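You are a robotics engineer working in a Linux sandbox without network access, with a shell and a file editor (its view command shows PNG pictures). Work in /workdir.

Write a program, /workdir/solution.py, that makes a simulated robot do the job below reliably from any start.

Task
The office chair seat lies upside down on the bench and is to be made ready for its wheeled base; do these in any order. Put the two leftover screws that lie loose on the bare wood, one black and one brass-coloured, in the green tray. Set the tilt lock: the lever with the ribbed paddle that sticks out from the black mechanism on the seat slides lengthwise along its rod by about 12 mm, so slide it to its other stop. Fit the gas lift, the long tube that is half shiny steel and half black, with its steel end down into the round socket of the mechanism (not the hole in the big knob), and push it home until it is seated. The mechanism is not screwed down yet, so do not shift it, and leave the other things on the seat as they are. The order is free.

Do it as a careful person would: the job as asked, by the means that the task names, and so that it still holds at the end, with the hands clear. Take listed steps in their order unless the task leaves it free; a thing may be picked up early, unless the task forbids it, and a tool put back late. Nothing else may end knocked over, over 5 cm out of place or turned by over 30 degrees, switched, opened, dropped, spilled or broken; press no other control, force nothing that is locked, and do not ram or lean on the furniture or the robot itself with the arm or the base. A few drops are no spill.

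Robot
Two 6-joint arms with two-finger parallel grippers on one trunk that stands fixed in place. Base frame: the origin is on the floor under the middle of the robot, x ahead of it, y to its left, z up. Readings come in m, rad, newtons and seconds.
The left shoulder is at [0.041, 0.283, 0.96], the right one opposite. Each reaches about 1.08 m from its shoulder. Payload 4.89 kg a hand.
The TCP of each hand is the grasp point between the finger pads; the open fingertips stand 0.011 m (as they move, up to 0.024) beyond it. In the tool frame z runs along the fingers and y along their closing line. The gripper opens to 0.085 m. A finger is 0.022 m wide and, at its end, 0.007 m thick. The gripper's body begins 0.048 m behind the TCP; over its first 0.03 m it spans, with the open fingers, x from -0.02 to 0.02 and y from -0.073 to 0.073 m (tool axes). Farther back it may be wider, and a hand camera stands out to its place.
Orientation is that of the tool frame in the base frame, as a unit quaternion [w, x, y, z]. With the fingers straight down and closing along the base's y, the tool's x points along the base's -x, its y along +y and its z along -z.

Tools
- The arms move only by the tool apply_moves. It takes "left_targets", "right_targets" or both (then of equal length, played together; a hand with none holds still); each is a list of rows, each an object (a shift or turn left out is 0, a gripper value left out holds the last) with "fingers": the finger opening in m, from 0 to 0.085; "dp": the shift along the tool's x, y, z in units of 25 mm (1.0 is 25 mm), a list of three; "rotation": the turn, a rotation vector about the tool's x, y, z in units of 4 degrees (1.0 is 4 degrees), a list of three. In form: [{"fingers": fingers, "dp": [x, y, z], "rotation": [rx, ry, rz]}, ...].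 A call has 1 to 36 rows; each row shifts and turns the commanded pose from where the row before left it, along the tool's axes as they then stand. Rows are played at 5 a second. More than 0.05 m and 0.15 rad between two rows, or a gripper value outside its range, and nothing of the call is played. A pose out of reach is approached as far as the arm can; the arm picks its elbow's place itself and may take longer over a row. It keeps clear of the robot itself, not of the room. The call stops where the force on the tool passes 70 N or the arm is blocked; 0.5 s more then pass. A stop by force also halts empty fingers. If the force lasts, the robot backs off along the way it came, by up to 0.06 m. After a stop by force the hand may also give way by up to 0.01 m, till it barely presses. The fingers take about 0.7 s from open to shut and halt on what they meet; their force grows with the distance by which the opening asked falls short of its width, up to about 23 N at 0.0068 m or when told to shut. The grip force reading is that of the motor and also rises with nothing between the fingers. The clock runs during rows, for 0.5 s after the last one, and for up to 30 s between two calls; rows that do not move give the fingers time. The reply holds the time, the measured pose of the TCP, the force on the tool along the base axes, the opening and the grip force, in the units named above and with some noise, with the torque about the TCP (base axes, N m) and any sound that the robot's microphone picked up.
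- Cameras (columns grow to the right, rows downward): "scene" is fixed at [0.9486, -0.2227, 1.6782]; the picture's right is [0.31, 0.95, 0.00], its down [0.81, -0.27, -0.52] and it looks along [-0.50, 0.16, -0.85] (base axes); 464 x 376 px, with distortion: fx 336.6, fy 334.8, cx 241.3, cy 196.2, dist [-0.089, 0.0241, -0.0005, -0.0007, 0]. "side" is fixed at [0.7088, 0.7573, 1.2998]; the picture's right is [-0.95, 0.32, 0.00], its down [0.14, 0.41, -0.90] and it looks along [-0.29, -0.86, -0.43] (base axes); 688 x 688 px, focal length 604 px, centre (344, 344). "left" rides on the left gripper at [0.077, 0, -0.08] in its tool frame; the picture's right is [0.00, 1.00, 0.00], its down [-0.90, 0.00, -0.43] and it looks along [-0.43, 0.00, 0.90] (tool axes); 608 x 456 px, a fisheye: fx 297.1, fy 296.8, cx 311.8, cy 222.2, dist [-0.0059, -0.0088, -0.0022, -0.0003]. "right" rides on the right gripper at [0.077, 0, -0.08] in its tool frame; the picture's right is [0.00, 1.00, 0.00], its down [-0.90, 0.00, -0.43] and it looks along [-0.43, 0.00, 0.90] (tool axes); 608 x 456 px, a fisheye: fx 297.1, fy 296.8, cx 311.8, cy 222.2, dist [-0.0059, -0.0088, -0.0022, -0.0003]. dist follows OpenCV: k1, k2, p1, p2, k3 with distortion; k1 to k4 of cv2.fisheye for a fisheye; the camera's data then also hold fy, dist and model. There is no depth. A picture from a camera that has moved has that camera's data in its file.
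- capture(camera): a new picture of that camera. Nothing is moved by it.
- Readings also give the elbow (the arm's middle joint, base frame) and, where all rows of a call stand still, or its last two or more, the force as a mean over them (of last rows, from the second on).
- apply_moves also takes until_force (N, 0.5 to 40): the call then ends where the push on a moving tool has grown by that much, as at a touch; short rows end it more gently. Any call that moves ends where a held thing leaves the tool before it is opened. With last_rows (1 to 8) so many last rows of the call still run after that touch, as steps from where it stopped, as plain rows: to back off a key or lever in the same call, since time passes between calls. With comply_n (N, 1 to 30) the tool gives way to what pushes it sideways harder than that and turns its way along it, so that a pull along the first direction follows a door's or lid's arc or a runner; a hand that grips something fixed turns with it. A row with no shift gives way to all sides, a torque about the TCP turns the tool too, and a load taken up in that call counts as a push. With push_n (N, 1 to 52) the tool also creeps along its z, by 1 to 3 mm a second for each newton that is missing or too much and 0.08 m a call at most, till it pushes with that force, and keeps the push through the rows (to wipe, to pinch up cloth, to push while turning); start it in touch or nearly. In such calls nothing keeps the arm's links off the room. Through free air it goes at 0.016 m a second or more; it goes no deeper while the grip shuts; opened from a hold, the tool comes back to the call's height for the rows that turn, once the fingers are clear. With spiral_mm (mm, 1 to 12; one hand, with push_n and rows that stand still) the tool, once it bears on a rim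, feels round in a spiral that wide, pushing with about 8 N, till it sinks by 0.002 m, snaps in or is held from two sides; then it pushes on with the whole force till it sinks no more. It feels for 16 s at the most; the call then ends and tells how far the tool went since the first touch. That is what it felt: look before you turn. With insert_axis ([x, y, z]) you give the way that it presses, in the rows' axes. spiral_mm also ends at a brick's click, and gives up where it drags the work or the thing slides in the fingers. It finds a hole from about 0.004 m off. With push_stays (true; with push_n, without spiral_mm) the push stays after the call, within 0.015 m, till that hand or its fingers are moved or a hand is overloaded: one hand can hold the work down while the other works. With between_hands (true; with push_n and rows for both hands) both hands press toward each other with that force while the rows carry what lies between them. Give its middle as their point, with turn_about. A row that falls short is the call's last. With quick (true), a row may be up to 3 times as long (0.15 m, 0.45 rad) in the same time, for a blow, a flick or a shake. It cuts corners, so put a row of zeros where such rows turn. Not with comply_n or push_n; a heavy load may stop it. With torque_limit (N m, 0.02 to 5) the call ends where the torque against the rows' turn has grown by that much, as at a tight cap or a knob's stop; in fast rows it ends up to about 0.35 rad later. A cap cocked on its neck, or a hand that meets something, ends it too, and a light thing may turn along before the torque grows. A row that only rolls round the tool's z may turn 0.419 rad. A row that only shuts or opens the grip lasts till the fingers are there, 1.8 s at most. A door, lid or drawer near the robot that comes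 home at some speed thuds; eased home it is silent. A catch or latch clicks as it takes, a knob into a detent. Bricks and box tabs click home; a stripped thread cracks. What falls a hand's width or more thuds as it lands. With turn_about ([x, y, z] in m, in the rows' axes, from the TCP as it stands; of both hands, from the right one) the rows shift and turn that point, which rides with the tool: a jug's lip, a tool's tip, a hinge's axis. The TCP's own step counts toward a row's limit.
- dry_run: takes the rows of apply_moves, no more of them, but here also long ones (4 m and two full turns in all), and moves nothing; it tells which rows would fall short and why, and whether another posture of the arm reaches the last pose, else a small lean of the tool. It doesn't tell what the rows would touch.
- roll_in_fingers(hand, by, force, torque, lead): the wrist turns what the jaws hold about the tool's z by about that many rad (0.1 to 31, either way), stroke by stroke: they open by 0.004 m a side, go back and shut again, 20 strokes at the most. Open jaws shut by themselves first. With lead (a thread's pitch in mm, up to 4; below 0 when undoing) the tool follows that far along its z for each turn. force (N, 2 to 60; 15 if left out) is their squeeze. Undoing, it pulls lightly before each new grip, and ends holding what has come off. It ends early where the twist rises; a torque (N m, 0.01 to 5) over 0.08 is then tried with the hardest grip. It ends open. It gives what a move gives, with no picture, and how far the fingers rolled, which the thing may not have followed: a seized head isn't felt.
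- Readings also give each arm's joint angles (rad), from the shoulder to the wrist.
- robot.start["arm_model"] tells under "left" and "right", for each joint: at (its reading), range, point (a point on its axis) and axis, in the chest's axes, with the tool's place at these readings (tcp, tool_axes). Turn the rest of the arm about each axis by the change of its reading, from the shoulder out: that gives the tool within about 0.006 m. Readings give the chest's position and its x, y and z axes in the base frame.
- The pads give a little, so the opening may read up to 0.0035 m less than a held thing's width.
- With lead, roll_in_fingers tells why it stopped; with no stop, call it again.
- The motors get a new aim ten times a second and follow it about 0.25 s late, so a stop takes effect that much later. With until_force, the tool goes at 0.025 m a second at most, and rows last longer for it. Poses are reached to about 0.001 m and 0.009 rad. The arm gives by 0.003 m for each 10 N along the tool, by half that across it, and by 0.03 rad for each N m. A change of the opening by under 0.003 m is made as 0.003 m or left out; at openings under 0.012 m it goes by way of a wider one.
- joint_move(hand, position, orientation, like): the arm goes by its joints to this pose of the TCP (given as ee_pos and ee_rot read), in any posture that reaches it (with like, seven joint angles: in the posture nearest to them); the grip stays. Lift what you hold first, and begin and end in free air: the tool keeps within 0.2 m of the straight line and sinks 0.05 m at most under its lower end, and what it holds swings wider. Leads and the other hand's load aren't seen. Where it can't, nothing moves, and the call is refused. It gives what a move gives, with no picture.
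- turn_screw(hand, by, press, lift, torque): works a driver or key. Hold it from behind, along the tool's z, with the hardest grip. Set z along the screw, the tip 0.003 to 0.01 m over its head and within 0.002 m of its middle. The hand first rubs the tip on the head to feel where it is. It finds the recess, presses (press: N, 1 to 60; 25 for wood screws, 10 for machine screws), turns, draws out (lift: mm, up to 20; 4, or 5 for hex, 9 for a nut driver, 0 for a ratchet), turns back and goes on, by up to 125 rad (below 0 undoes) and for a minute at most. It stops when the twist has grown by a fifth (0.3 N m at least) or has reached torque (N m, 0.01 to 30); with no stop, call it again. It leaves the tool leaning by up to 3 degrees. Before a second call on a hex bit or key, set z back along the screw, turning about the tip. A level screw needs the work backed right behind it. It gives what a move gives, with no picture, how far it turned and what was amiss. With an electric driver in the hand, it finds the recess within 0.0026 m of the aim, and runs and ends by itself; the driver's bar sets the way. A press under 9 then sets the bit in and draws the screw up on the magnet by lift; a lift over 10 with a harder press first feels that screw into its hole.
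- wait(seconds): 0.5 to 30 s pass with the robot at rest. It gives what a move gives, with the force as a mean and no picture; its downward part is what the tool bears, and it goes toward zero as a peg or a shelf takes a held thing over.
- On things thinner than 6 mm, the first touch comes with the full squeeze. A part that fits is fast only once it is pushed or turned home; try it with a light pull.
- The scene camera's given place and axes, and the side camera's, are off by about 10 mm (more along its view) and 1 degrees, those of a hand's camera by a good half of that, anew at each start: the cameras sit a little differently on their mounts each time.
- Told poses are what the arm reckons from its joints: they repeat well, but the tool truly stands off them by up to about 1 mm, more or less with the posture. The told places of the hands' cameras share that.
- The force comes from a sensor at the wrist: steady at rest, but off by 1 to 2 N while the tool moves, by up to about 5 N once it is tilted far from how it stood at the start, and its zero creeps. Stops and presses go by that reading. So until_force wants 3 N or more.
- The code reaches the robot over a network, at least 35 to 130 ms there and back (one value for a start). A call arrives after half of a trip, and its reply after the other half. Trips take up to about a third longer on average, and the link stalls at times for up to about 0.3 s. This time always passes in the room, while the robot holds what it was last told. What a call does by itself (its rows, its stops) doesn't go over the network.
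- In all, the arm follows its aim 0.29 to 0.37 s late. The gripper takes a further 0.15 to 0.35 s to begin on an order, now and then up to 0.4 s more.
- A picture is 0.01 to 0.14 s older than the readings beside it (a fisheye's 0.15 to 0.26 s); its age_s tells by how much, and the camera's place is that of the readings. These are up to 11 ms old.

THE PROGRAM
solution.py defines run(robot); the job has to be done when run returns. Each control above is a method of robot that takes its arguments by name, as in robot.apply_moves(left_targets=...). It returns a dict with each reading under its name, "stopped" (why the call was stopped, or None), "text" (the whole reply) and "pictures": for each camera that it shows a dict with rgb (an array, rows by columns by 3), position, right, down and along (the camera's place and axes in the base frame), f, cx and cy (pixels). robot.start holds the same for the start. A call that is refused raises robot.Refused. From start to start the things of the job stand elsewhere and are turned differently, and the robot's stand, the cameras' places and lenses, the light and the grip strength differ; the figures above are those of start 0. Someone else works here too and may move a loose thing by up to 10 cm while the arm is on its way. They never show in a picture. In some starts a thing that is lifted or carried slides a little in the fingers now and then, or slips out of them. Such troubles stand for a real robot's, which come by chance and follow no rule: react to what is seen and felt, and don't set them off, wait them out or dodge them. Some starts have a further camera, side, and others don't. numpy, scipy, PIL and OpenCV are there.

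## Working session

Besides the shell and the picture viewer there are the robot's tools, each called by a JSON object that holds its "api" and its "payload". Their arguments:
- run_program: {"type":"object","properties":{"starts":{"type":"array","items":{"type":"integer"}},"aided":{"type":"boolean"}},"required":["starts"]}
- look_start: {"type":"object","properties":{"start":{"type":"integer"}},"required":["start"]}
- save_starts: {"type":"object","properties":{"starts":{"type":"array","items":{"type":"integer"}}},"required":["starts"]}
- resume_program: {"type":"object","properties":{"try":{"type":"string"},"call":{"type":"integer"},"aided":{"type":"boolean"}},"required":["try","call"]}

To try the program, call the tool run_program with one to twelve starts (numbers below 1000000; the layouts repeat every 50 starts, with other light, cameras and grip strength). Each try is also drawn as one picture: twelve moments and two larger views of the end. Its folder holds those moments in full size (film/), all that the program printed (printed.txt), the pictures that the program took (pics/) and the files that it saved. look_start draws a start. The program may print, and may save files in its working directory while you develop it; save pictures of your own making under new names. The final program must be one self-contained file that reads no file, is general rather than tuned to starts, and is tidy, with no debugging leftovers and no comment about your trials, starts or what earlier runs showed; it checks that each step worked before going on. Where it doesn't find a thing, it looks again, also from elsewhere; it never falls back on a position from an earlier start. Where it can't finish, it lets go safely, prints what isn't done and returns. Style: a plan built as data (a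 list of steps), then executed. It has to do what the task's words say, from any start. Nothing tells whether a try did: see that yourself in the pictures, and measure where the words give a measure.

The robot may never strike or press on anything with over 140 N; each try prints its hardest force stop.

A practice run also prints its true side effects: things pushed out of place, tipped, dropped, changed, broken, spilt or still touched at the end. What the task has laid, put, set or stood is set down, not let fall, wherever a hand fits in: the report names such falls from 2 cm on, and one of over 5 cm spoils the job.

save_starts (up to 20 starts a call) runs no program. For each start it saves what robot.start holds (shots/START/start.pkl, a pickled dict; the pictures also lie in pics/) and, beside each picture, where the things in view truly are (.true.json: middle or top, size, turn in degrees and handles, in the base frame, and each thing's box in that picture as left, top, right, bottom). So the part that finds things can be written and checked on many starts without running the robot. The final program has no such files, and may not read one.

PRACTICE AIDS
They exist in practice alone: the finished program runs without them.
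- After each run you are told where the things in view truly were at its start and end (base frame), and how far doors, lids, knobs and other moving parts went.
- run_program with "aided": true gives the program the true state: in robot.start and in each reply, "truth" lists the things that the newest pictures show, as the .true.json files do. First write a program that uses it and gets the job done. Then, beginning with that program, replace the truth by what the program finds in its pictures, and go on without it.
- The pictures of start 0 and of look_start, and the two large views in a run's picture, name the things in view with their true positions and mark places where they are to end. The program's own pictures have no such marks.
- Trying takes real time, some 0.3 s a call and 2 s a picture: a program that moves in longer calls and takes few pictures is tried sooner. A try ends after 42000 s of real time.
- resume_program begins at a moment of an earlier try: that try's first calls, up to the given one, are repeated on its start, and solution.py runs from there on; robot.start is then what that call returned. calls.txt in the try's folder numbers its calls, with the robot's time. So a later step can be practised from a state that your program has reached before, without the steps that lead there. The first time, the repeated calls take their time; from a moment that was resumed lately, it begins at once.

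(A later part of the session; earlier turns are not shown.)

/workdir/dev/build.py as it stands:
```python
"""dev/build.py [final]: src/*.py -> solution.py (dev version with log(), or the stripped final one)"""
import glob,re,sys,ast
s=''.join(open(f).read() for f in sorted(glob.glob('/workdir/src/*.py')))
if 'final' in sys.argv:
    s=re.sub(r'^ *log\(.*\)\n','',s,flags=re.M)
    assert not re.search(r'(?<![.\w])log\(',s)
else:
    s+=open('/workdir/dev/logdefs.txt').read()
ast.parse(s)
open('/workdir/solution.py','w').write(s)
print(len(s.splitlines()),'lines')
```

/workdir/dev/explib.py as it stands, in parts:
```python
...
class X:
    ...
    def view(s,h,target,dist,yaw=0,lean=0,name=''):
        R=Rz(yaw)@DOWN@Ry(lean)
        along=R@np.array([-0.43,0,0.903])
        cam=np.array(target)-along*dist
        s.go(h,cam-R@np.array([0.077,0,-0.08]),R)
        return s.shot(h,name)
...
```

```bash
cd /workdir && for s in 9 22 15 21; do echo "## $s"; grep -A12 'STAGED' runs/064_start$s/log.txt | grep -v '^scene' | sed 's/; the commanded pose.*got//' | cut -c1-200; done; grep -E '^lever' runs/064_start9/log.txt | cut -c1-160
```

```text
## 9
STAGED loosening at row 2 of 7 [-3.46 -1.52 -8.03]
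stopped: stopped in row 3 (left hand): the force on the tool changed by as much as was asked 75.1 [0.4979 0.2638 1.031] [0.4508 -0.5203 1.078] 0.0536 0.0852
after [-3.2 -0.4 0.9] 0.0536
regripped [-3.33 -0.46 1.08] 0.0504
held -0.0545 0.7338
held 6.939e-17 0.722
held -0.001 0.7439
held -0.0005 0.7703
held -0.0005 0.7567
held -0.0005 0.7398
tube [-0.382 0.8481 6.499] [0.0132 -0.0059 0.9999] 0.4086 (([-1.8 -0.6 0] 0.7884) ([-0.2 -1.2 0] 0.7849))
socket [0.8201 -0.0539 0.878] tip [0.8194 -0.0536 0.9296]
miss [1.326 -1.102 -4.073]
## 22
STAGED loosening at row 2 of 10 [-0.57 0.04 -8.09]
heard: thud
stopped: stopped in row 3 (left hand): the force on the tool changed by as much as was asked 82.7 [0.5412 0.2514 1.093] [0.4492 -0.5197 1.079] 0.0537 0.0853
after [-0.6 -0.8 2.1] 0.0537
heard: thud, thud
regripped [-0.64 -0.48 1.89] 0
TROUBLE Trouble the gas lift's sleeve is not in the fingers
== stand the gas lift in the socket
TROUBLE Trouble the gas lift or the mechanism is not to be seen
== stand the gas lift in the socket
TROUBLE Trouble the gas lift or the mechanism is not to be seen
## 15
STAGED loosening at row 5 of 9 [0.95 -1.54 -10.07]
stopped: stopped in row 6 (left hand): the force on the tool changed by as much as was asked 97 [0.8608 0.1219 1.125] [0.4516 -0.5196 1.08] 0.054 0.0853
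after [0.9 -1.9 -0.5] 0.054
regripped [0.8 -1.39 -0.25] 0.0508
held 0.0045 0.1317
stopped: stopped in row 3 (left hand): the force on the tool changed by as much as was asked 127.8 [0.4977 0.2628 1.051] [0.4516 -0.5195 1.08] 0.0504 0.0853
sounded -0.07592
TROUBLE Trouble the gas lift is not seen to be held near its middle
== stand the gas lift in the socket
way [0.5046 0.2589 1] 1.6
lift close ([0.6485 0.2634 0.7753] 1.6 0.5866) [1 0.4721 0] [0.6695 0.2635 0.7753]
taken 0.0504
## 21
STAGED loosening at row 2 of 7 [-1.5 0.78 -11.46]
stopped: stopped in row 3 (left hand): the force on the tool changed by as much as was asked 72.8 [0.4967 0.3131 1.031] [0.4508 -0.5204 1.08] 0.054 0.0852
after [-1.6 1.1 -2.1] 0.054
regripped [-1.7 0.36 -1.67] 0.0508
held -0.061 0.8017
held -0.0005 0.7731
held -0.0005 0.7487
held -0.0005 0.7774
held -0.0005 0.7603
held -0.0005 0.7534
tube [1.954 -1.67 12.48] [-0.0412 0.0449 0.9981] 0.4327 (([-0.4 0.2 0] 0.767) ([0.8 -0.8 0] 0.7582))
socket [0.8706 -0.0039 0.8783] tip [0.872 -0.0061 0.9366]
held -0.008 0.7698
lever ([0.8146 -0.2573 0.8663] 83.26 0.4968) [1.684 -6.742 0.7616]
lever ([0.8149 -0.2446 0.866] 82.17 0.3824) [1.965 5.939 0.4756]
```

```bash
cd /workdir && python3 dev/build.py final && python3 dev/lint.py | cut -c1-400 | head -9; awk '{ if (length($0) > m) m = length($0) } END { print "longest line", m }' solution.py; cp solution.py v/sol_final_065.py; cp -r src v/src_065; diff v/sol_final_058.py solution.py | cut -c1-170
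```

```text
1501 lines
unused top: ['run']
unused methods: []
attrs only stored: []
misses unused [] undefined ['views', 'pairs']
fit unused [] undefined ['evidence', 'views', 'darkness', 'boxes']
long lines [(448, 149)]
triple blanks 0 trailing ws 0
suspects [(209, 'self.log = np.log(self.rgb.astype(np.float32) + 6)'), (1489, 'print(f"{step.what}: {mishap}")'), (1501, 'print("not done: " + "; ".join(undone) if undone else "all done")')]
comments ['# ---------------------------------------------------------------- motion', '# ---------------------------------------------------------------- cameras', '# ---------------------------------------------------------------- finding things', '# ---------------------------------------------------------------- finding the mechanism', '# -------------------------------------------------------
longest line 149
443a444,451
> def shows_tray(view, tray):
>     """Whether the part of the tray that should be in sight is there: green and no wood inside its outline, no green around it."""
>     whole = silhouette(view, tray)
>     inside, ring = cv2.erode(whole, np.ones((13, 13))) * view.clear, (cv2.dilate(whole, np.ones((41, 41))) - whole) * view.clear
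>     green, wood, stray = ((layer * part).sum() / (part.sum() + 1) for layer, part in ((view.green, inside), (view.wood, inside), (view.green, ring)))
>     return green > 0.5 and wood + stray < 0.05
> 
> 
999,1000c1007,1010
<         tray = find_tray([self.place.look(hand)], around(scene.tray.at, 0.22), scene.bench)
<         if np.linalg.norm(tray.at - scene.tray.at) < 0.008 and abs(wrap(tray.angle - scene.tray.angle, 180)) < 8:
---
>         view = self.place.look(hand)
>         tray = find_tray([view], around(scene.tray.at, 0.22), scene.bench)
>         near = np.linalg.norm(tray.at - scene.tray.at) < 0.008 and abs(wrap(tray.angle - scene.tray.angle, 180)) < 8
>         if near or shows_tray(view, scene.tray):
1172,1175c1182,1187
<         """Take the upright lift high back to where it was stood up, and feel there how far it hangs out of the fingers."""
<         spare = STEEL_LENGTH + SLEEVE_LENGTH + self.tip @ self.axis
<         way = [self.arms.pose("left")] + self.place.way_back()
<         self.arms.go("left", *[(place + UP * spare, rot) for place, rot in way if (rot @ self.axis)[2] > 0.99], stride=0.025, swing=0.1)
---
>         """Raise the upright lift a little, take it back to where it was stood up, and feel there how far it hangs out of the fingers."""
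>         here = self.arms.pose("left")
>         upright = [here] + [pose for pose in self.place.load.way_back if (pose[1] @ self.axis)[2] > 0.99]
>         to_go = [np.linalg.norm((place - upright[-1][0])[:2]) for place, _ in upright]
>         way = [(at_height(place, here[0][2] + 0.03), rot) for (place, rot), left in zip(upright, to_go) if left <= to_go[0]]
>         self.arms.go("left", *way, stride=0.025, swing=0.1, until_force=20)
1211a1224,1227
>     def way_over_sleeve(self, rot):
>         """The left hand's path to where, turned like that, it looks down on the lying lift."""
>         return self.place.way_to("left", (self.grasp_pose(self.place.scene.lift)[0], rot))
> 
1225c1241
<                     and self.arms.can_follow("left", self.place.way_to("left", grasp) + [grasp] + path + onward)):
---
>                     and self.arms.can_follow("left", self.way_over_sleeve(grasp[1]) + [grasp] + path + onward)):
1230c1246
<         """A free place to take the steel, as near the sleeve as may be, and a shift from there onto bare wood."""
---
>         """A free place to take the steel, as near the sleeve as may be, and a shift from there, sideways or steel first, onto bare wood."""
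1233a1250
>         shifts = [side * across for across in (0.06, -0.06, 0.09, -0.09)] + [axis * -along for along in (0.12, 0.2, 0.28)]
1235,1238c1252,1256
<         for station, lean, across in itertools.product(np.arange(0.03, 0.19, 0.015), (0, -20), (0.06, -0.06, 0.09, -0.09)):
<             pose, moved = (lift.at - axis * station + UP * 0.009, tool(wrap(lift.angle), lean)), lift._replace(at=lift.at + side * across)
<             free = clearance(room, narrow, [(pose[0] + side * part, pose[1]) for part in np.linspace(0, across, 5)])
<             bare = scene.is_bare(moved.at + np.linspace(-STEEL_LENGTH, SLEEVE_LENGTH, 40)[:, None] * axis).mean()
---
>         for station, lean, shift in itertools.product(np.arange(0.03, 0.19, 0.015), (0, -20), shifts):
>             pose, moved = (lift.at - axis * station + UP * 0.009, tool(wrap(lift.angle), lean)), lift._replace(at=lift.at + shift)
>             free = clearance(room, narrow, poses_along([pose, (pose[0] + shift, pose[1])], 0.02, 1))
>             bed = moved.at + np.linspace(-STEEL_LENGTH, SLEEVE_LENGTH, 40)[:, None] * axis
>             bare = (scene.is_bare(bed) | (beside(bed, LIFT_SHAPE, lift.at, lift.angle) < 0.016)).mean()
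1241,1243c1259,1261
<                 options.append((station + abs(across) - 5 * (min(free, 0.012) + gained) - bare, pose, side * across))
<         for _, pose, shift in sorted(options, key=lambda option: option[0])[:10]:
<             if self.arms.can_follow("left", self.place.way_to("left", pose) + [pose, (pose[0] + shift, pose[1])]):
---
>                 options.append((station + np.linalg.norm(shift) - 5 * (min(free, 0.012) + gained) - bare, pose, shift))
>         for _, pose, shift in sorted(options, key=lambda option: option[0])[:30]:
>             if self.arms.can_follow("left", self.way_over_sleeve(pose[1]) + [pose, (pose[0] + shift, pose[1])]):
1250c1268
<         view = self.place.look("left", *self.place.way_to("left", self.grasp_pose(scene.lift)), opening=WIDE_OPEN)
---
>         view = self.place.look("left", *self.way_over_sleeve(pose[1]), opening=WIDE_OPEN)
```

```bash
cd /workdir && python3 - <<'E'
p='/workdir/src/d_find.py'; s=open(p).read()
old='''    green, wood, stray = ((layer * part).sum() / (part.sum() + 1) for layer, part in ((view.green, inside), (view.wood, inside), (view.green, ring)))
'''
new='''    green, wood, stray = ((layer * part).sum() / (part.sum() + 1)
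                          for layer, part in ((view.green, inside), (view.wood, inside), (view.green, ring)))
'''
assert old in s; open(p,'w').write(s.replace(old,new))
E
python3 dev/build.py final && python3 dev/lint.py | grep 'long lines'; cp solution.py v/sol_final_065.py; cp src/* v/src_065/ 2>/dev/null; for s in 9005 9117 9229 9332 9444 9556 9668 9770 9883 9997 10038 10149; do ls -d runs/*_start$s 2>/dev/null; done; echo checked
```

```text
1502 lines
long lines []
checked
```

{"api": "run_program", "payload": {"starts": [9005,9117,9229,9332,9444,9556,9668,9770,9883,9997,10038,10149]}}

```text
start 9005: the program ran to its end; ended at 302 s after 155 calls; force stops 0; side effects: none; picture: runs/065_start9005/film.png
truly, at the start (base frame, m): extra long blackened cross-head screw middle [0.465, -0.035, 0.754], turned -90.0 degrees; green parts tray middle [0.327, -0.025, 0.762], turned -176.0 degrees; brass-coloured cross-head screw middle [0.526, -0.051, 0.764], turned 29.0 degrees; tilt housing middle [0.832, -0.053, 0.856], turned to -0.0 degrees (shut 0.0, open 14.0); left front armrest thread middle [0.625, 0.15, 0.79], slid to -0.0 (shut 0.0, open 0.0); cross-head screw middle [0.758, 0.14, 0.815], turned -90.0 degrees; cross-head screw middle [0.665, -0.265, 0.815], turned -90.0 degrees; scrap of clear wrapping film middle [0.616, -0.225, 0.83], its own corners [[0.596, -0.188, 0.825], [0.586, -0.257, 0.825], [0.635, -0.259, 0.825], [0.644, -0.201, 0.825]], 87% lying open; long cross-head screw middle [0.706, -0.008, 0.829], turned -37.0 degrees; tilt tension knob middle [0.79, -0.047, 0.911], turned to 360.0 degrees (shut 0.0, open 1080.0); cross-head screw middle [0.704, -0.031, 0.829], turned -62.0 degrees; cross-head screw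 middle [0.715, -0.037, 0.829], turned -78.0 degrees; cross-head screw middle [0.809, 0.063, 0.829], turned 62.0 degrees; cross-head screw middle [0.804, 0.042, 0.829], turned 18.0 degrees; cross-head screw middle [0.799, -0.274, 0.815], turned -90.0 degrees; height lever middle [0.874, -0.265, 0.87], turned to -0.0 degrees (shut 0.0, open 25.0)
truly, at the end (base frame, m): extra long blackened cross-head screw middle [0.345, -0.026, 0.758], turned -91.0 degrees; green parts tray middle [0.327, -0.025, 0.762], turned -176.0 degrees; brass-coloured cross-head screw middle [0.311, -0.015, 0.759], turned -74.0 degrees; tilt housing middle [0.832, -0.052, 0.856], turned to -0.0 degrees (shut 0.0, open 14.0); red screw tray middle [0.58, 0.61, 0.762], turned -90.0 degrees; driver bit middle [0.69, 0.612, 0.77], turned to 0.0 degrees (shut 0.0, open 360.0); scrap of clear wrapping film middle [0.616, -0.225, 0.83], its own corners [[0.596, -0.188, 0.825], [0.586, -0.256, 0.825], [0.635, -0.259, 0.825], [0.644, -0.2, 0.825]], 86% lying open; blue washer tray middle [0.58, 0.77, 0.762], turned -90.0 degrees; cordless screwdriver middle [0.69, 0.725, 0.77], turned 180.0 degrees
truly, parts that move: tilt housing turns from 0 (shut) to 14 (open) degrees: -0 at the start, -0 to -0 on the way, -0 at the end; left front armrest thread slides from 0 (shut) to 0 (open) mm: -0 at the start, -0 to -0 on the way, -0 at the end; tilt tension knob turns from 0 (shut) to 1080 (open) degrees: 360 at the start, 360 to 360 on the way, 360 at the end; height lever turns from 0 (shut) to 25 (open) degrees: -0 at the start, -0 to -0 on the way, -0 at the end; gas lift sleeve turns from 0 (shut) to 360 (open) degrees: 0 at the start, -0.2 to 0 on the way, -0.2 at the end; sliding end of the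 gas lift slides from 0 (shut) to 85 (open) mm: 0.5 at the start, 0.3 to 1 on the way, 1 at the end; tilt lock slide of the height lever slides from 0 (shut) to 12 (open) mm: 0 at the start, 0 to 0 on the way, 0 at the end; gas lift release pin slides from 0 (shut) to 7 (open) mm: -0 at the start, -0 to -0 on the way, -0 at the end
all done

start 9117: the program ran to its end; ended at 310 s after 159 calls; force stops 0; side effects: none; picture: runs/065_start9117/film.png
truly, at the start (base frame, m): extra long blackened cross-head screw middle [0.465, 0.015, 0.754], turned -90.0 degrees; green parts tray middle [0.328, 0.074, 0.762], turned 105.0 degrees; brass-coloured cross-head screw middle [0.45, 0.113, 0.764], turned -67.0 degrees; tilt housing middle [0.832, -0.003, 0.856], turned to -0.0 degrees (shut 0.0, open 14.0); scrap of clear wrapping film middle [0.616, -0.175, 0.83], its own corners [[0.596, -0.138, 0.825], [0.586, -0.207, 0.825], [0.635, -0.209, 0.825], [0.644, -0.151, 0.825]], 87% lying open; black screwdriver middle [0.693, -0.12, 0.838], turned -147.0 degrees; cross-head screw middle [0.665, -0.215, 0.815], turned -90.0 degrees; gas lift middle [0.535, 0.316, 0.775], turned 90.0 degrees; tilt tension knob middle [0.79, 0.003, 0.911], turned to 360.0 degrees (shut 0.0, open 1080.0); washer middle [0.719, 0.001, 0.826], turned -90.0 degrees; cross-head screw middle [0.704, 0.019, 0.829], turned -62.0 degrees; cross-head screw middle [0.715, 0.013, 0.829], turned -78.0 degrees; cross-head screw middle [0.799, -0.224, 0.815], turned -90.0 degrees; long cross-head screw middle [0.706, 0.042, 0.829], turned -37.0 degrees; gas lift sleeve middle [0.679, 0.316, 0.775], turned to 0.0 degrees (shut 0.0, open 360.0); cross-head screw middle [0.758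, 0.19, 0.815], turned -90.0 degrees
truly, at the end (base frame, m): extra long blackened cross-head screw middle [0.323, 0.093, 0.758], turned -93.0 degrees; green parts tray middle [0.328, 0.074, 0.762], turned 105.0 degrees; brass-coloured cross-head screw middle [0.341, 0.055, 0.759], turned -74.0 degrees; tilt lock slide of the height lever middle [0.895, 0.051, 0.861], slid to 0.012 (shut 0.0, open 0.012); tilt housing middle [0.834, -0.004, 0.856], turned to -0.0 degrees (shut 0.0, open 14.0); red screw tray middle [0.58, 0.66, 0.762], turned -90.0 degrees; driver bit middle [0.69, 0.662, 0.77], turned to 0.0 degrees (shut 0.0, open 360.0); screw-in key middle [0.69, 0.732, 0.791], slid to -0.0 (shut 0.0, open 0.003); screw-out key middle [0.69, 0.758, 0.791], slid to -0.0 (shut 0.0, open 0.003)
truly, parts that move: tilt housing turns from 0 (shut) to 14 (open) degrees: -0 at the start, -0 to -0 on the way, -0 at the end; tilt tension knob turns from 0 (shut) to 1080 (open) degrees: 360 at the start, 360 to 360 on the way, 360 at the end; gas lift sleeve turns from 0 (shut) to 360 (open) degrees: 0 at the start, 0 to 0.1 on the way, 0 at the end; sliding end of the gas lift slides from 0 (shut) to 85 (open) mm: 0.5 at the start, 0.1 to 1 on the way, 0.8 at the end; height lever turns from 0 (shut) to 25 (open) degrees: -0 at the start, -0 to -0 on the way, -0 at the end; left front armrest thread slides from 0 (shut) to 0 (open) mm: -0 at the start, -0 to -0 on the way, -0 at the end; right rear armrest thread slides from 0 (shut) to 0 (open) mm: -0 at the start, -0 to -0 on the way, -0 at the end; gas lift release pin slides from 0 (shut) to 7 (open) mm: -0 at the start, -0 to -0 on the way, -0 at the end
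all done

start 9229: the program ran to its end; ended at 320 s after 156 calls; force stops 0; side effects: none; picture: runs/065_start9229/film.png
truly, at the start (base frame, m): extra long blackened cross-head screw middle [0.515, -0.035, 0.754], turned -90.0 degrees; green parts tray middle [0.499, -0.22, 0.762], turned 159.0 degrees; brass-coloured cross-head screw middle [0.591, 0.309, 0.764], turned 106.0 degrees; tilt housing middle [0.882, -0.053, 0.856], turned to -0.0 degrees (shut 0.0, open 14.0); gas lift middle [0.585, 0.266, 0.775], turned 90.0 degrees; gas lift sleeve middle [0.729, 0.266, 0.775], turned to 0.0 degrees (shut 0.0, open 360.0); scrap of clear wrapping film middle [0.666, -0.225, 0.83], its own corners [[0.646, -0.188, 0.825], [0.636, -0.257, 0.825], [0.685, -0.259, 0.825], [0.694, -0.201, 0.825]], 87% lying open; cross-head screw middle [0.808, 0.14, 0.815], turned -90.0 degrees; black screwdriver middle [0.743, -0.17, 0.838], turned -147.0 degrees; cross-head screw middle [0.715, -0.265, 0.815], turned -90.0 degrees; long cross-head screw middle [0.756, -0.008, 0.829], turned -37.0 degrees; cross-head screw middle [0.859, 0.063, 0.829], turned 62.0 degrees; cross-head screw middle [0.854, 0.042, 0.829], turned 18.0 degrees; cross-head screw middle [0.754, -0.031, 0.829], turned -62.0 degrees; tilt tension knob middle [0.84, -0.047, 0.911], turned to 360.0 degrees (shut 0.0, open 1080.0); cross-head screw middle [0.765, -0.037, 0.829], turned -78.0 degrees
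truly, at the end (base frame, m): extra long blackened cross-head screw middle [0.481, -0.213, 0.758], turned -77.0 degrees; green parts tray middle [0.499, -0.22, 0.762], turned 159.0 degrees; brass-coloured cross-head screw middle [0.518, -0.235, 0.758], turned 153.0 degrees; tilt housing middle [0.881, -0.053, 0.856], turned to -0.0 degrees (shut 0.0, open 14.0); cross-head screw middle [0.613, 0.6, 0.758], turned -82.0 degrees; cross-head screw middle [0.618, 0.624, 0.758], turned -126.0 degrees; red screw tray middle [0.63, 0.61, 0.762], turned -90.0 degrees; cross-head screw middle [0.613, 0.642, 0.758], turned -114.0 degrees; cross-head screw middle [0.642, 0.618, 0.758], turned 140.0 degrees; driver bit middle [0.74, 0.612, 0.77], turned to 0.0 degrees (shut 0.0, open 360.0); screw-in key middle [0.74, 0.682, 0.791], slid to -0.0 (shut 0.0, open 0.003); scrap of clear wrapping film middle [0.665, -0.225, 0.83], its own corners [[0.646, -0.188, 0.825], [0.636, -0.257, 0.825], [0.685, -0.259, 0.825], [0.694, -0.201, 0.825]], 87% lying open; blue washer tray middle [0.63, 0.77, 0.762], turned -90.0 degrees
truly, parts that move: tilt housing turns from 0 (shut) to 14 (open) degrees: -0 at the start, -0 to -0 on the way, -0 at the end; gas lift sleeve turns from 0 (shut) to 360 (open) degrees: 0 at the start, -0.1 to 0 on the way, -0.1 at the end; tilt tension knob turns from 0 (shut) to 1080 (open) degrees: 360 at the start, 360 to 360 on the way, 360 at the end; height lever turns from 0 (shut) to 25 (open) degrees: -0 at the start, -0 to -0 on the way, -0 at the end; tilt lock slide of the height lever slides from 0 (shut) to 12 (open) mm: 0 at the start, 0 to 0 on the way, 0 at the end; left front armrest thread slides from 0 (shut) to 0 (open) mm: -0 at the start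, -0 to -0 on the way, -0 at the end; gas lift release pin slides from 0 (shut) to 7 (open) mm: -0 at the start, -0 to -0 on the way, -0 at the end; right bench drawer slides from 0 (shut) to 330 (open) mm: 0 at the start, 0 to 0 on the way, 0 at the end
all done

start 9332: the program ran to its end; ended at 306 s after 167 calls; force stops 0; side effects: none; picture: runs/065_start9332/film.png
truly, at the start (base frame, m): extra long blackened cross-head screw middle [0.415, -0.035, 0.754], turned -90.0 degrees; green parts tray middle [0.3, -0.215, 0.762], turned -153.0 degrees; brass-coloured cross-head screw middle [0.391, 0.05, 0.764], turned -95.0 degrees; tilt lock slide of the height lever middle [0.842, -0.01, 0.861], slid to 0.0 (shut 0.0, open 0.012); tilt housing middle [0.782, -0.053, 0.856], turned to -0.0 degrees (shut 0.0, open 14.0); cross-head screw middle [0.615, -0.265, 0.815], turned -90.0 degrees; scrap of clear wrapping film middle [0.566, -0.225, 0.83], its own corners [[0.546, -0.188, 0.825], [0.536, -0.257, 0.825], [0.585, -0.259, 0.825], [0.594, -0.201, 0.825]], 87% lying open; tilt tension knob middle [0.74, -0.047, 0.911], turned to 360.0 degrees (shut 0.0, open 1080.0); cross-head screw middle [0.749, -0.274, 0.815], turned -90.0 degrees; height lever middle [0.824, -0.265, 0.87], turned to -0.0 degrees (shut 0.0, open 25.0); long cross-head screw middle [0.656, -0.008, 0.829], turned -37.0 degrees; cross-head screw middle [0.708, 0.14, 0.815], turned -90.0 degrees; cross-head screw middle [0.654, -0.031, 0.829], turned -62.0 degrees; black screwdriver middle [0.643, -0.17, 0.838], turned -147.0 degrees; cross-head screw middle [0.665, -0.037, 0.829], turned -78.0 degrees; cross-head screw middle [0.759, 0.063, 0.829], turned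 62.0 degrees
truly, at the end (base frame, m): extra long blackened cross-head screw middle [0.319, -0.205, 0.758], turned -99.0 degrees; green parts tray middle [0.3, -0.215, 0.762], turned -153.0 degrees; brass-coloured cross-head screw middle [0.29, -0.226, 0.759], turned -68.0 degrees; tilt lock slide of the height lever middle [0.842, 0.003, 0.861], slid to 0.012 (shut 0.0, open 0.012); tilt housing middle [0.781, -0.052, 0.856], turned to -0.0 degrees (shut 0.0, open 14.0); cross-head screw middle [0.524, 0.574, 0.758], turned 174.0 degrees; cross-head screw middle [0.513, 0.6, 0.758], turned -82.0 degrees; cross-head screw middle [0.551, 0.577, 0.758], turned -54.0 degrees; cross-head screw middle [0.518, 0.624, 0.758], turned -126.0 degrees; red screw tray middle [0.53, 0.61, 0.762], turned -90.0 degrees; cross-head screw middle [0.542, 0.618, 0.758], turned 140.0 degrees; cross-head screw middle [0.513, 0.642, 0.758], turned -114.0 degrees; driver bit middle [0.64, 0.612, 0.77], turned to 0.0 degrees (shut 0.0, open 360.0); cross-head screw middle [0.615, -0.265, 0.815], turned -90.0 degrees; scrap of clear wrapping film middle [0.565, -0.225, 0.83], its own corners [[0.546, -0.188, 0.825], [0.536, -0.256, 0.825], [0.585, -0.259, 0.825], [0.594, -0.2, 0.825]], 87% lying open; blue washer tray middle [0.53, 0.77, 0.762], turned -90.0 degrees
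truly, parts that move: tilt lock slide of the height lever slides from 0 (shut) to 12 (open) mm: 0 at the start, 0 to 12 on the way, 12 at the end; tilt housing turns from 0 (shut) to 14 (open) degrees: -0 at the start, -0 to -0 on the way, -0 at the end; tilt tension knob turns from 0 (shut) to 1080 (open) degrees: 360 at the start, 360 to 360 on the way, 360 at the end; height lever turns from 0 (shut) to 25 (open) degrees: -0 at the start, -0 to -0 on the way, -0 at the end; gas lift sleeve turns from 0 (shut) to 360 (open) degrees: 0 at the start, -0.3 to 0 on the way, -0.3 at the end; sliding end of the gas lift slides from 0 (shut) to 85 (open) mm: 0.5 at the start, 0.2 to 1.1 on the way, 1 at the end; left front armrest thread slides from 0 (shut) to 0 (open) mm: -0 at the start, -0 to -0 on the way, -0 at the end; front right plate thread slides from 0 (shut) to 0 (open) mm: -0 at the start, -0 to -0 on the way, -0 at the end
all done

start 9444: the program ran to its end; ended at 303 s after 161 calls; force stops 0; side effects: none; picture: runs/065_start9444/film.png
truly, at the start (base frame, m): extra long blackened cross-head screw middle [0.415, -0.035, 0.754], turned -90.0 degrees; green parts tray middle [0.335, -0.213, 0.762], turned 29.0 degrees; brass-coloured cross-head screw middle [0.53, 0.212, 0.764], turned -97.0 degrees; tilt housing middle [0.782, -0.053, 0.856], turned to -0.0 degrees (shut 0.0, open 14.0); scrap of clear wrapping film middle [0.566, -0.225, 0.83], its own corners [[0.546, -0.188, 0.825], [0.536, -0.257, 0.825], [0.585, -0.259, 0.825], [0.594, -0.201, 0.825]], 87% lying open; black screwdriver middle [0.643, -0.17, 0.838], turned -147.0 degrees; cross-head screw middle [0.615, -0.265, 0.815], turned -90.0 degrees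; tilt tension knob middle [0.74, -0.047, 0.911], turned to 360.0 degrees (shut 0.0, open 1080.0); long cross-head screw middle [0.656, -0.008, 0.829], turned -37.0 degrees; cross-head screw middle [0.708, 0.14, 0.815], turned -90.0 degrees; cross-head screw middle [0.654, -0.031, 0.829], turned -62.0 degrees; cross-head screw middle [0.665, -0.037, 0.829], turned -78.0 degrees; height lever middle [0.824, -0.265, 0.87], turned to -0.0 degrees (shut 0.0, open 25.0); cross-head screw middle [0.759, 0.063, 0.829], turned 62.0 degrees; washer middle [0.669, -0.049, 0.826], turned -90.0 degrees; cross-head screw middle [0.754, 0.042, 0.829], turned 18.0 degrees
truly, at the end (base frame, m): extra long blackened cross-head screw middle [0.352, -0.203, 0.758], turned -93.0 degrees; green parts tray middle [0.335, -0.213, 0.762], turned 29.0 degrees; brass-coloured cross-head screw middle [0.328, -0.223, 0.758], turned -144.0 degrees; tilt lock slide of the height lever middle [0.843, 0.002, 0.861], slid to 0.012 (shut 0.0, open 0.012); tilt housing middle [0.782, -0.053, 0.856], turned to -0.0 degrees (shut 0.0, open 14.0); red screw tray middle [0.53, 0.61, 0.762], turned -90.0 degrees; driver bit middle [0.64, 0.612, 0.77], turned to 0.0 degrees (shut 0.0, open 360.0); screw-in key middle [0.64, 0.682, 0.791], slid to -0.0 (shut 0.0, open 0.003); screw-out key middle [0.64, 0.708, 0.791], slid to -0.0 (shut 0.0, open 0.003); cross-head screw middle [0.615, -0.265, 0.815], turned -90.0 degrees; scrap of clear wrapping film middle [0.566, -0.225, 0.83], its own corners [[0.546, -0.188, 0.825], [0.536, -0.256, 0.825], [0.585, -0.259, 0.825], [0.594, -0.2, 0.825]], 87% lying open; blue washer tray middle [0.53, 0.77, 0.762], turned -90.0 degrees; cordless screwdriver middle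 [0.64, 0.725, 0.77], turned 180.0 degrees; washer middle [0.544, 0.778, 0.755], turned -90.0 degrees; washer middle [0.514, 0.799, 0.755], turned -90.0 degrees
truly, parts that move: tilt housing turns from 0 (shut) to 14 (open) degrees: -0 at the start, -0 to -0 on the way, -0 at the end; tilt tension knob turns from 0 (shut) to 1080 (open) degrees: 360 at the start, 360 to 360 on the way, 360 at the end; height lever turns from 0 (shut) to 25 (open) degrees: -0 at the start, -0 to -0 on the way, -0 at the end; gas lift sleeve turns from 0 (shut) to 360 (open) degrees: 0 at the start, -0.1 to 0 on the way, -0.1 at the end; sliding end of the gas lift slides from 0 (shut) to 85 (open) mm: 0.5 at the start, 0.3 to 1.1 on the way, 1 at the end; left front armrest thread slides from 0 (shut) to 0 (open) mm: -0 at the start, -0 to -0 on the way, -0 at the end; right rear armrest thread slides from 0 (shut) to 0 (open) mm: -0 at the start, -0 to -0 on the way, -0 at the end; gas lift release pin slides from 0 (shut) to 7 (open) mm: -0 at the start, -0 to -0 on the way, -0 at the end
all done

start 9556: the program ran to its end; ended at 382 s after 190 calls; force stops 0; side effects: spare screw was pushed out of place; spare screw was pushed out of place; spare screw was pushed out of place; spare screw was pushed out of place; spare screw was pushed out of place; picture: runs/065_start9556/film.png
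truly, at the start (base frame, m): extra long blackened cross-head screw middle [0.465, 0.015, 0.754], turned -90.0 degrees; green parts tray middle [0.418, -0.071, 0.762], turned -176.0 degrees; brass-coloured cross-head screw middle [0.316, 0.173, 0.764], turned 178.0 degrees; tilt housing middle [0.832, -0.003, 0.856], turned to -0.0 degrees (shut 0.0, open 14.0); scrap of clear wrapping film middle [0.616, -0.175, 0.83], its own corners [[0.596, -0.138, 0.825], [0.586, -0.207, 0.825], [0.635, -0.209, 0.825], [0.644, -0.151, 0.825]], 87% lying open; cross-head screw middle [0.665, -0.215, 0.815], turned -90.0 degrees; gas lift middle [0.535, 0.316, 0.775], turned 90.0 degrees; gas lift release pin middle [0.386, 0.316, 0.775], slid to -0.0 (shut 0.0, open 0.007); black screwdriver middle [0.693, -0.12, 0.838], turned -147.0 degrees; height lever middle [0.874, -0.215, 0.87], turned to -0.0 degrees (shut 0.0, open 25.0); gas lift sleeve middle [0.679, 0.316, 0.775], turned to 0.0 degrees (shut 0.0, open 360.0); cross-head screw middle [0.758, 0.19, 0.815], turned -90.0 degrees; long cross-head screw middle [0.706, 0.042, 0.829], turned -37.0 degrees; sliding end of the gas lift middle [0.73, 0.316, 0.775], slid to 0.0005 (shut 0.0, open 0.085); cross-head screw middle [0.704, 0.019, 0.829], turned -62.0 degrees; cross-head screw middle [0.715, 0.013, 0.829], turned -78.0 degrees
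truly, at the end (base frame, m): extra long blackened cross-head screw middle [0.444, -0.071, 0.758], turned -88.0 degrees; green parts tray middle [0.418, -0.071, 0.762], turned -176.0 degrees; brass-coloured cross-head screw middle [0.403, -0.073, 0.758], turned 114.0 degrees; tilt lock slide of the height lever middle [0.893, 0.052, 0.861], slid to 0.012 (shut 0.0, open 0.012); tilt housing middle [0.832, -0.003, 0.856], turned to -0.0 degrees (shut 0.0, open 14.0); cross-head screw middle [0.548, 0.685, 0.758], turned 117.0 degrees; cross-head screw middle [0.586, 0.671, 0.759], turned -112.0 degrees; red screw tray middle [0.577, 0.689, 0.762], turned -85.0 degrees; cross-head screw middle [0.599, 0.686, 0.759], turned 45.0 degrees
truly, parts that move: tilt housing turns from 0 (shut) to 14 (open) degrees: -0 at the start, -0 to -0 on the way, -0 at the end; gas lift release pin slides from 0 (shut) to 7 (open) mm: -0 at the start, -0 to -0 on the way, -0 at the end; height lever turns from 0 (shut) to 25 (open) degrees: -0 at the start, -0 to -0 on the way, -0 at the end; gas lift sleeve turns from 0 (shut) to 360 (open) degrees: 0 at the start, -0.1 to 0.2 on the way, 0.2 at the end; sliding end of the gas lift slides from 0 (shut) to 85 (open) mm: 0.5 at the start, 0.2 to 0.9 on the way, 0.8 at the end; tilt tension knob turns from 0 (shut) to 1080 (open) degrees: 360 at the start, 360 to 360 on the way, 360 at the end; left front armrest thread slides from 0 (shut) to 0 (open) mm: -0 at the start, -0 to -0 on the way, -0 at the end; right bench drawer slides from 0 (shut) to 330 (open) mm: 0 at the start, 0 to 0 on the way, 0 at the end
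stand the gas lift in the socket: the gas lift's sleeve is not in the fingers
all done

start 9668: the program ran to its end; ended at 318 s after 157 calls; force stops 0; side effects: none; picture: runs/065_start9668/film.png
truly, at the start (base frame, m): extra long blackened cross-head screw middle [0.465, -0.035, 0.754], turned -90.0 degrees; green parts tray middle [0.326, -0.022, 0.762], turned 141.0 degrees; brass-coloured cross-head screw middle [0.488, 0.135, 0.764], turned 29.0 degrees; tilt housing middle [0.832, -0.053, 0.856], turned to -0.0 degrees (shut 0.0, open 14.0); gas lift middle [0.535, 0.266, 0.775], turned 90.0 degrees; gas lift sleeve middle [0.679, 0.266, 0.775], turned to 0.0 degrees (shut 0.0, open 360.0); scrap of clear wrapping film middle [0.616, -0.225, 0.83], its own corners [[0.596, -0.188, 0.825], [0.586, -0.257, 0.825], [0.635, -0.259, 0.825], [0.644, -0.201, 0.825]], 87% lying open; cross-head screw middle [0.758, 0.14, 0.815], turned -90.0 degrees; cross-head screw middle [0.665, -0.265, 0.815], turned -90.0 degrees; sliding end of the gas lift middle [0.73, 0.266, 0.775], slid to 0.0005 (shut 0.0, open 0.085); black screwdriver middle [0.693, -0.17, 0.838], turned -147.0 degrees; gas lift release pin middle [0.386, 0.266, 0.775], slid to -0.0 (shut 0.0, open 0.007); long cross-head screw middle [0.706, -0.008, 0.829], turned -37.0 degrees; cross-head screw middle [0.809, 0.063, 0.829], turned 62.0 degrees; cross-head screw middle [0.704, -0.031, 0.829], turned -62.0 degrees; cross-head screw middle [0.804, 0.042, 0.829], turned 18.0 degrees
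truly, at the end (base frame, m): extra long blackened cross-head screw middle [0.309, -0.011, 0.758], turned -92.0 degrees; green parts tray middle [0.326, -0.022, 0.762], turned 141.0 degrees; brass-coloured cross-head screw middle [0.35, -0.035, 0.758], turned -84.0 degrees; tilt housing middle [0.832, -0.053, 0.856], turned to -0.0 degrees (shut 0.0, open 14.0); red screw tray middle [0.58, 0.61, 0.762], turned -90.0 degrees; driver bit middle [0.69, 0.612, 0.77], turned to 0.0 degrees (shut 0.0, open 360.0); scrap of clear wrapping film middle [0.616, -0.225, 0.83], its own corners [[0.596, -0.188, 0.825], [0.586, -0.256, 0.825], [0.635, -0.259, 0.825], [0.644, -0.2, 0.825]], 87% lying open; blue washer tray middle [0.58, 0.77, 0.762], turned -90.0 degrees; cordless screwdriver middle [0.69, 0.725, 0.77], turned 180.0 degrees
truly, parts that move: tilt housing turns from 0 (shut) to 14 (open) degrees: -0 at the start, -0 to -0 on the way, -0 at the end; gas lift sleeve turns from 0 (shut) to 360 (open) degrees: 0 at the start, 0 to 0 on the way, 0 at the end; sliding end of the gas lift slides from 0 (shut) to 85 (open) mm: 0.5 at the start, 0.3 to 1 on the way, 1 at the end; gas lift release pin slides from 0 (shut) to 7 (open) mm: -0 at the start, -0 to -0 on the way, -0 at the end; tilt tension knob turns from 0 (shut) to 1080 (open) degrees: 360 at the start, 360 to 360 on the way, 360 at the end; left front armrest thread slides from 0 (shut) to 0 (open) mm: -0 at the start, -0 to -0 on the way, -0 at the end; height lever turns from 0 (shut) to 25 (open) degrees: -0 at the start, -0 to -0 on the way, -0 at the end; tilt lock slide of the height lever slides from 0 (shut) to 12 (open) mm: 0 at the start, 0 to 0 on the way, 0 at the end
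all done

start 9770: the program ran to its end; ended at 308 s after 154 calls; force stops 0; side effects: none; picture: runs/065_start9770/film.png
truly, at the start (base frame, m): extra long blackened cross-head screw middle [0.465, -0.035, 0.754], turned -90.0 degrees; green parts tray middle [0.452, -0.184, 0.762], turned -6.0 degrees; brass-coloured cross-head screw middle [0.315, -0.102, 0.764], turned 148.0 degrees; tilt housing middle [0.832, -0.053, 0.856], turned to -0.0 degrees (shut 0.0, open 14.0); scrap of clear wrapping film middle [0.616, -0.225, 0.83], its own corners [[0.596, -0.188, 0.825], [0.586, -0.256, 0.825], [0.635, -0.259, 0.825], [0.644, -0.2, 0.825]], 87% lying open; cross-head screw middle [0.665, -0.265, 0.815], turned -90.0 degrees; gas lift middle [0.535, 0.266, 0.775], turned 90.0 degrees; long cross-head screw middle [0.706, -0.008, 0.829], turned -37.0 degrees; gas lift sleeve middle [0.679, 0.266, 0.775], turned to 0.0 degrees (shut 0.0, open 360.0); cross-head screw middle [0.704, -0.031, 0.829], turned -62.0 degrees; tilt tension knob middle [0.79, -0.046, 0.911], turned to 360.0 degrees (shut 0.0, open 1080.0); cross-head screw middle [0.799, -0.274, 0.815], turned -90.0 degrees; cross-head screw middle [0.715, -0.037, 0.829], turned -77.0 degrees; height lever middle [0.874, -0.265, 0.87], turned to -0.0 degrees (shut 0.0, open 25.0); black screwdriver middle [0.693, -0.17, 0.838], turned -147.0 degrees; washer middle [0.719, -0.049, 0.826], turned -90.0 degrees
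truly, at the end (base frame, m): extra long blackened cross-head screw middle [0.432, -0.182, 0.758], turned -78.0 degrees; green parts tray middle [0.452, -0.184, 0.762], turned -6.0 degrees; brass-coloured cross-head screw middle [0.464, -0.181, 0.758], turned -120.0 degrees; tilt lock slide of the height lever middle [0.893, 0.002, 0.861], slid to 0.012 (shut 0.0, open 0.012); tilt housing middle [0.831, -0.053, 0.856], turned to -0.0 degrees (shut 0.0, open 14.0); cross-head screw middle [0.573, 0.575, 0.758], turned 174.0 degrees; cross-head screw middle [0.563, 0.6, 0.758], turned -82.0 degrees; cross-head screw middle [0.568, 0.624, 0.758], turned -126.0 degrees; red screw tray middle [0.58, 0.61, 0.762], turned -90.0 degrees; cross-head screw middle [0.601, 0.577, 0.758], turned -54.0 degrees; cross-head screw middle [0.563, 0.642, 0.758], turned -114.0 degrees; cross-head screw middle [0.592, 0.619, 0.758], turned 140.0 degrees; driver bit middle [0.69, 0.613, 0.77], turned to 0.0 degrees (shut 0.0, open 360.0); screw-in key middle [0.69, 0.682, 0.791], slid to -0.0 (shut 0.0, open 0.003); scrap of clear wrapping film middle [0.615, -0.225, 0.83], its own corners [[0.596, -0.188, 0.825], [0.585, -0.256, 0.825], [0.635, -0.259, 0.825], [0.644, -0.2, 0.825]], 87% lying open; screw-out key middle [0.69, 0.708, 0.791], slid to -0.0 (shut 0.0, open 0.003)
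truly, parts that move: tilt housing turns from 0 (shut) to 14 (open) degrees: -0 at the start, -0 to -0 on the way, -0 at the end; gas lift sleeve turns from 0 (shut) to 360 (open) degrees: 0 at the start, 0 to 0.3 on the way, 0.3 at the end; tilt tension knob turns from 0 (shut) to 1080 (open) degrees: 360 at the start, 360 to 360 on the way, 360 at the end; height lever turns from 0 (shut) to 25 (open) degrees: -0 at the start, -0 to -0 on the way, -0 at the end; left front armrest thread slides from 0 (shut) to 0 (open) mm: -0 at the start, -0 to -0 on the way, -0 at the end; gas lift release pin slides from 0 (shut) to 7 (open) mm: -0 at the start, -0 to -0 on the way, -0 at the end; right bench drawer slides from 0 (shut) to 330 (open) mm: 0 at the start, 0 to 0 on the way, 0 at the end; tilt lock slide of the height lever slides from 0 (shut) to 12 (open) mm: 0 at the start, 0 to 12 on the way, 12 at the end
all done

start 9883: the program ran to its end; ended at 302 s after 155 calls; force stops 0; side effects: none; picture: runs/065_start9883/film.png
truly, at the start (base frame, m): extra long blackened cross-head screw middle [0.515, -0.085, 0.754], turned -90.0 degrees; green parts tray middle [0.391, -0.025, 0.762], turned 29.0 degrees; brass-coloured cross-head screw middle [0.372, 0.132, 0.764], turned 86.0 degrees; tilt housing middle [0.882, -0.103, 0.856], turned to -0.0 degrees (shut 0.0, open 14.0); gas lift middle [0.585, 0.216, 0.775], turned 90.0 degrees; scrap of clear wrapping film middle [0.666, -0.275, 0.83], its own corners [[0.646, -0.238, 0.825], [0.636, -0.307, 0.825], [0.685, -0.309, 0.825], [0.694, -0.251, 0.825]], 87% lying open; cross-head screw middle [0.715, -0.315, 0.815], turned -90.0 degrees; gas lift sleeve middle [0.729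, 0.216, 0.775], turned to 0.0 degrees (shut 0.0, open 360.0); long cross-head screw middle [0.756, -0.058, 0.829], turned -37.0 degrees; cross-head screw middle [0.754, -0.081, 0.829], turned -62.0 degrees; cross-head screw middle [0.765, -0.087, 0.829], turned -78.0 degrees; black screwdriver middle [0.743, -0.22, 0.838], turned -147.0 degrees; washer middle [0.769, -0.099, 0.826], turned -90.0 degrees; tilt tension knob middle [0.84, -0.097, 0.911], turned to 360.0 degrees (shut 0.0, open 1080.0); cross-head screw middle [0.859, 0.013, 0.829], turned 62.0 degrees; cross-head screw middle [0.854, -0.008, 0.829], turned 18.0 degrees
truly, at the end (base frame, m): extra long blackened cross-head screw middle [0.409, -0.016, 0.758], turned -93.0 degrees; green parts tray middle [0.391, -0.025, 0.762], turned 29.0 degrees; brass-coloured cross-head screw middle [0.367, -0.041, 0.759], turned 123.0 degrees; tilt housing middle [0.882, -0.103, 0.856], turned to -0.0 degrees (shut 0.0, open 14.0); red screw tray middle [0.63, 0.56, 0.762], turned -90.0 degrees; scrap of clear wrapping film middle [0.665, -0.275, 0.83], its own corners [[0.646, -0.238, 0.825], [0.636, -0.307, 0.825], [0.685, -0.309, 0.825], [0.694, -0.251, 0.825]], 87% lying open; blue washer tray middle [0.63, 0.72, 0.762], turned -90.0 degrees; screw-in key middle [0.74, 0.632, 0.791], slid to -0.0 (shut 0.0, open 0.003); driver bit middle [0.74, 0.562, 0.77], turned to 0.0 degrees (shut 0.0, open 360.0); cross-head screw middle [0.715, -0.315, 0.815], turned -90.0 degrees; screw-out key middle [0.74, 0.658, 0.791], slid to -0.0 (shut 0.0, open 0.003)
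truly, parts that move: tilt housing turns from 0 (shut) to 14 (open) degrees: -0 at the start, -0 to -0 on the way, -0 at the end; gas lift sleeve turns from 0 (shut) to 360 (open) degrees: 0 at the start, -0.1 to 0 on the way, -0 at the end; tilt tension knob turns from 0 (shut) to 1080 (open) degrees: 360 at the start, 360 to 360 on the way, 360 at the end; height lever turns from 0 (shut) to 25 (open) degrees: -0 at the start, -0 to -0 on the way, -0 at the end; gas lift release pin slides from 0 (shut) to 7 (open) mm: -0 at the start, -0 to -0 on the way, -0 at the end; left front armrest thread slides from 0 (shut) to 0 (open) mm: -0 at the start, -0 to -0 on the way, -0 at the end; right bench drawer slides from 0 (shut) to 330 (open) mm: 0 at the start, 0 to 0 on the way, 0 at the end; tilt lock slide of the height lever slides from 0 (shut) to 12 (open) mm: 0 at the start, 0 to 0 on the way, 0 at the end
all done

start 9997: the program ran to its end; ended at 403 s after 200 calls; force stops 0; side effects: none; picture: runs/065_start9997/film.png
truly, at the start (base frame, m): extra long blackened cross-head screw middle [0.465, -0.085, 0.754], turned -90.0 degrees; green parts tray middle [0.287, -0.045, 0.762], turned 2.0 degrees; brass-coloured cross-head screw middle [0.327, 0.115, 0.764], turned -3.0 degrees; tilt housing middle [0.832, -0.103, 0.856], turned to -0.0 degrees (shut 0.0, open 14.0); scrap of clear wrapping film middle [0.616, -0.275, 0.83], its own corners [[0.596, -0.238, 0.825], [0.586, -0.307, 0.825], [0.635, -0.309, 0.825], [0.644, -0.251, 0.825]], 87% lying open; cross-head screw middle [0.665, -0.315, 0.815], turned -90.0 degrees; black screwdriver middle [0.693, -0.22, 0.838], turned -147.0 degrees; gas lift sleeve middle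 [0.679, 0.216, 0.775], turned to 0.0 degrees (shut 0.0, open 360.0); cross-head screw middle [0.758, 0.09, 0.815], turned -90.0 degrees; gas lift middle [0.535, 0.216, 0.775], turned 90.0 degrees; cross-head screw middle [0.799, -0.324, 0.815], turned -90.0 degrees; tilt tension knob middle [0.79, -0.097, 0.911], turned to 360.0 degrees (shut 0.0, open 1080.0); height lever middle [0.874, -0.315, 0.87], turned to -0.0 degrees (shut 0.0, open 25.0); cross-head screw middle [0.809, 0.013, 0.829], turned 62.0 degrees; long cross-head screw middle [0.706, -0.058, 0.829], turned -37.0 degrees; washer middle [0.719, -0.099, 0.826], turned -90.0 degrees
truly, at the end (base frame, m): extra long blackened cross-head screw middle [0.307, -0.051, 0.758], turned -81.0 degrees; green parts tray middle [0.287, -0.045, 0.762], turned 2.0 degrees; brass-coloured cross-head screw middle [0.268, -0.055, 0.759], turned 46.0 degrees; tilt lock slide of the height lever middle [0.892, -0.048, 0.861], slid to 0.012 (shut 0.0, open 0.012); tilt housing middle [0.831, -0.103, 0.856], turned to -0.0 degrees (shut 0.0, open 14.0); cross-head screw middle [0.568, 0.574, 0.758], turned -126.0 degrees; red screw tray middle [0.58, 0.56, 0.762], turned -90.0 degrees; scrap of clear wrapping film middle [0.616, -0.275, 0.83], its own corners [[0.596, -0.238, 0.825], [0.586, -0.306, 0.825], [0.635, -0.309, 0.825], [0.644, -0.25, 0.825]], 87% lying open; washer middle [0.563, 0.706, 0.755], turned -90.0 degrees; screw-in key middle [0.69, 0.632, 0.791], slid to -0.0 (shut 0.0, open 0.003); driver bit middle [0.69, 0.562, 0.77], turned to 0.0 degrees (shut 0.0, open 360.0); cross-head screw middle [0.665, -0.315, 0.815], turned -90.0 degrees; washer middle [0.585, 0.701, 0.755], turned -90.0 degrees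; blue washer tray middle [0.58, 0.72, 0.762], turned -90.0 degrees; cordless screwdriver middle [0.69, 0.675, 0.77], turned 180.0 degrees
truly, parts that move: tilt housing turns from 0 (shut) to 14 (open) degrees: -0 at the start, -0 to -0 on the way, -0 at the end; gas lift sleeve turns from 0 (shut) to 360 (open) degrees: 0 at the start, -0.1 to 0.1 on the way, 0.1 at the end; tilt tension knob turns from 0 (shut) to 1080 (open) degrees: 360 at the start, 360 to 360 on the way, 360 at the end; height lever turns from 0 (shut) to 25 (open) degrees: -0 at the start, -0 to -0 on the way, -0 at the end; left front armrest thread slides from 0 (shut) to 0 (open) mm: -0 at the start, -0 to -0 on the way, -0 at the end; front right plate thread slides from 0 (shut) to 0 (open) mm: -0 at the start, -0 to -0 on the way, -0 at the end; gas lift release pin slides from 0 (shut) to 7 (open) mm: -0 at the start, -0 to -0 on the way, -0 at the end; right bench drawer slides from 0 (shut) to 330 (open) mm: 0 at the start, 0 to 0 on the way, 0 at the end
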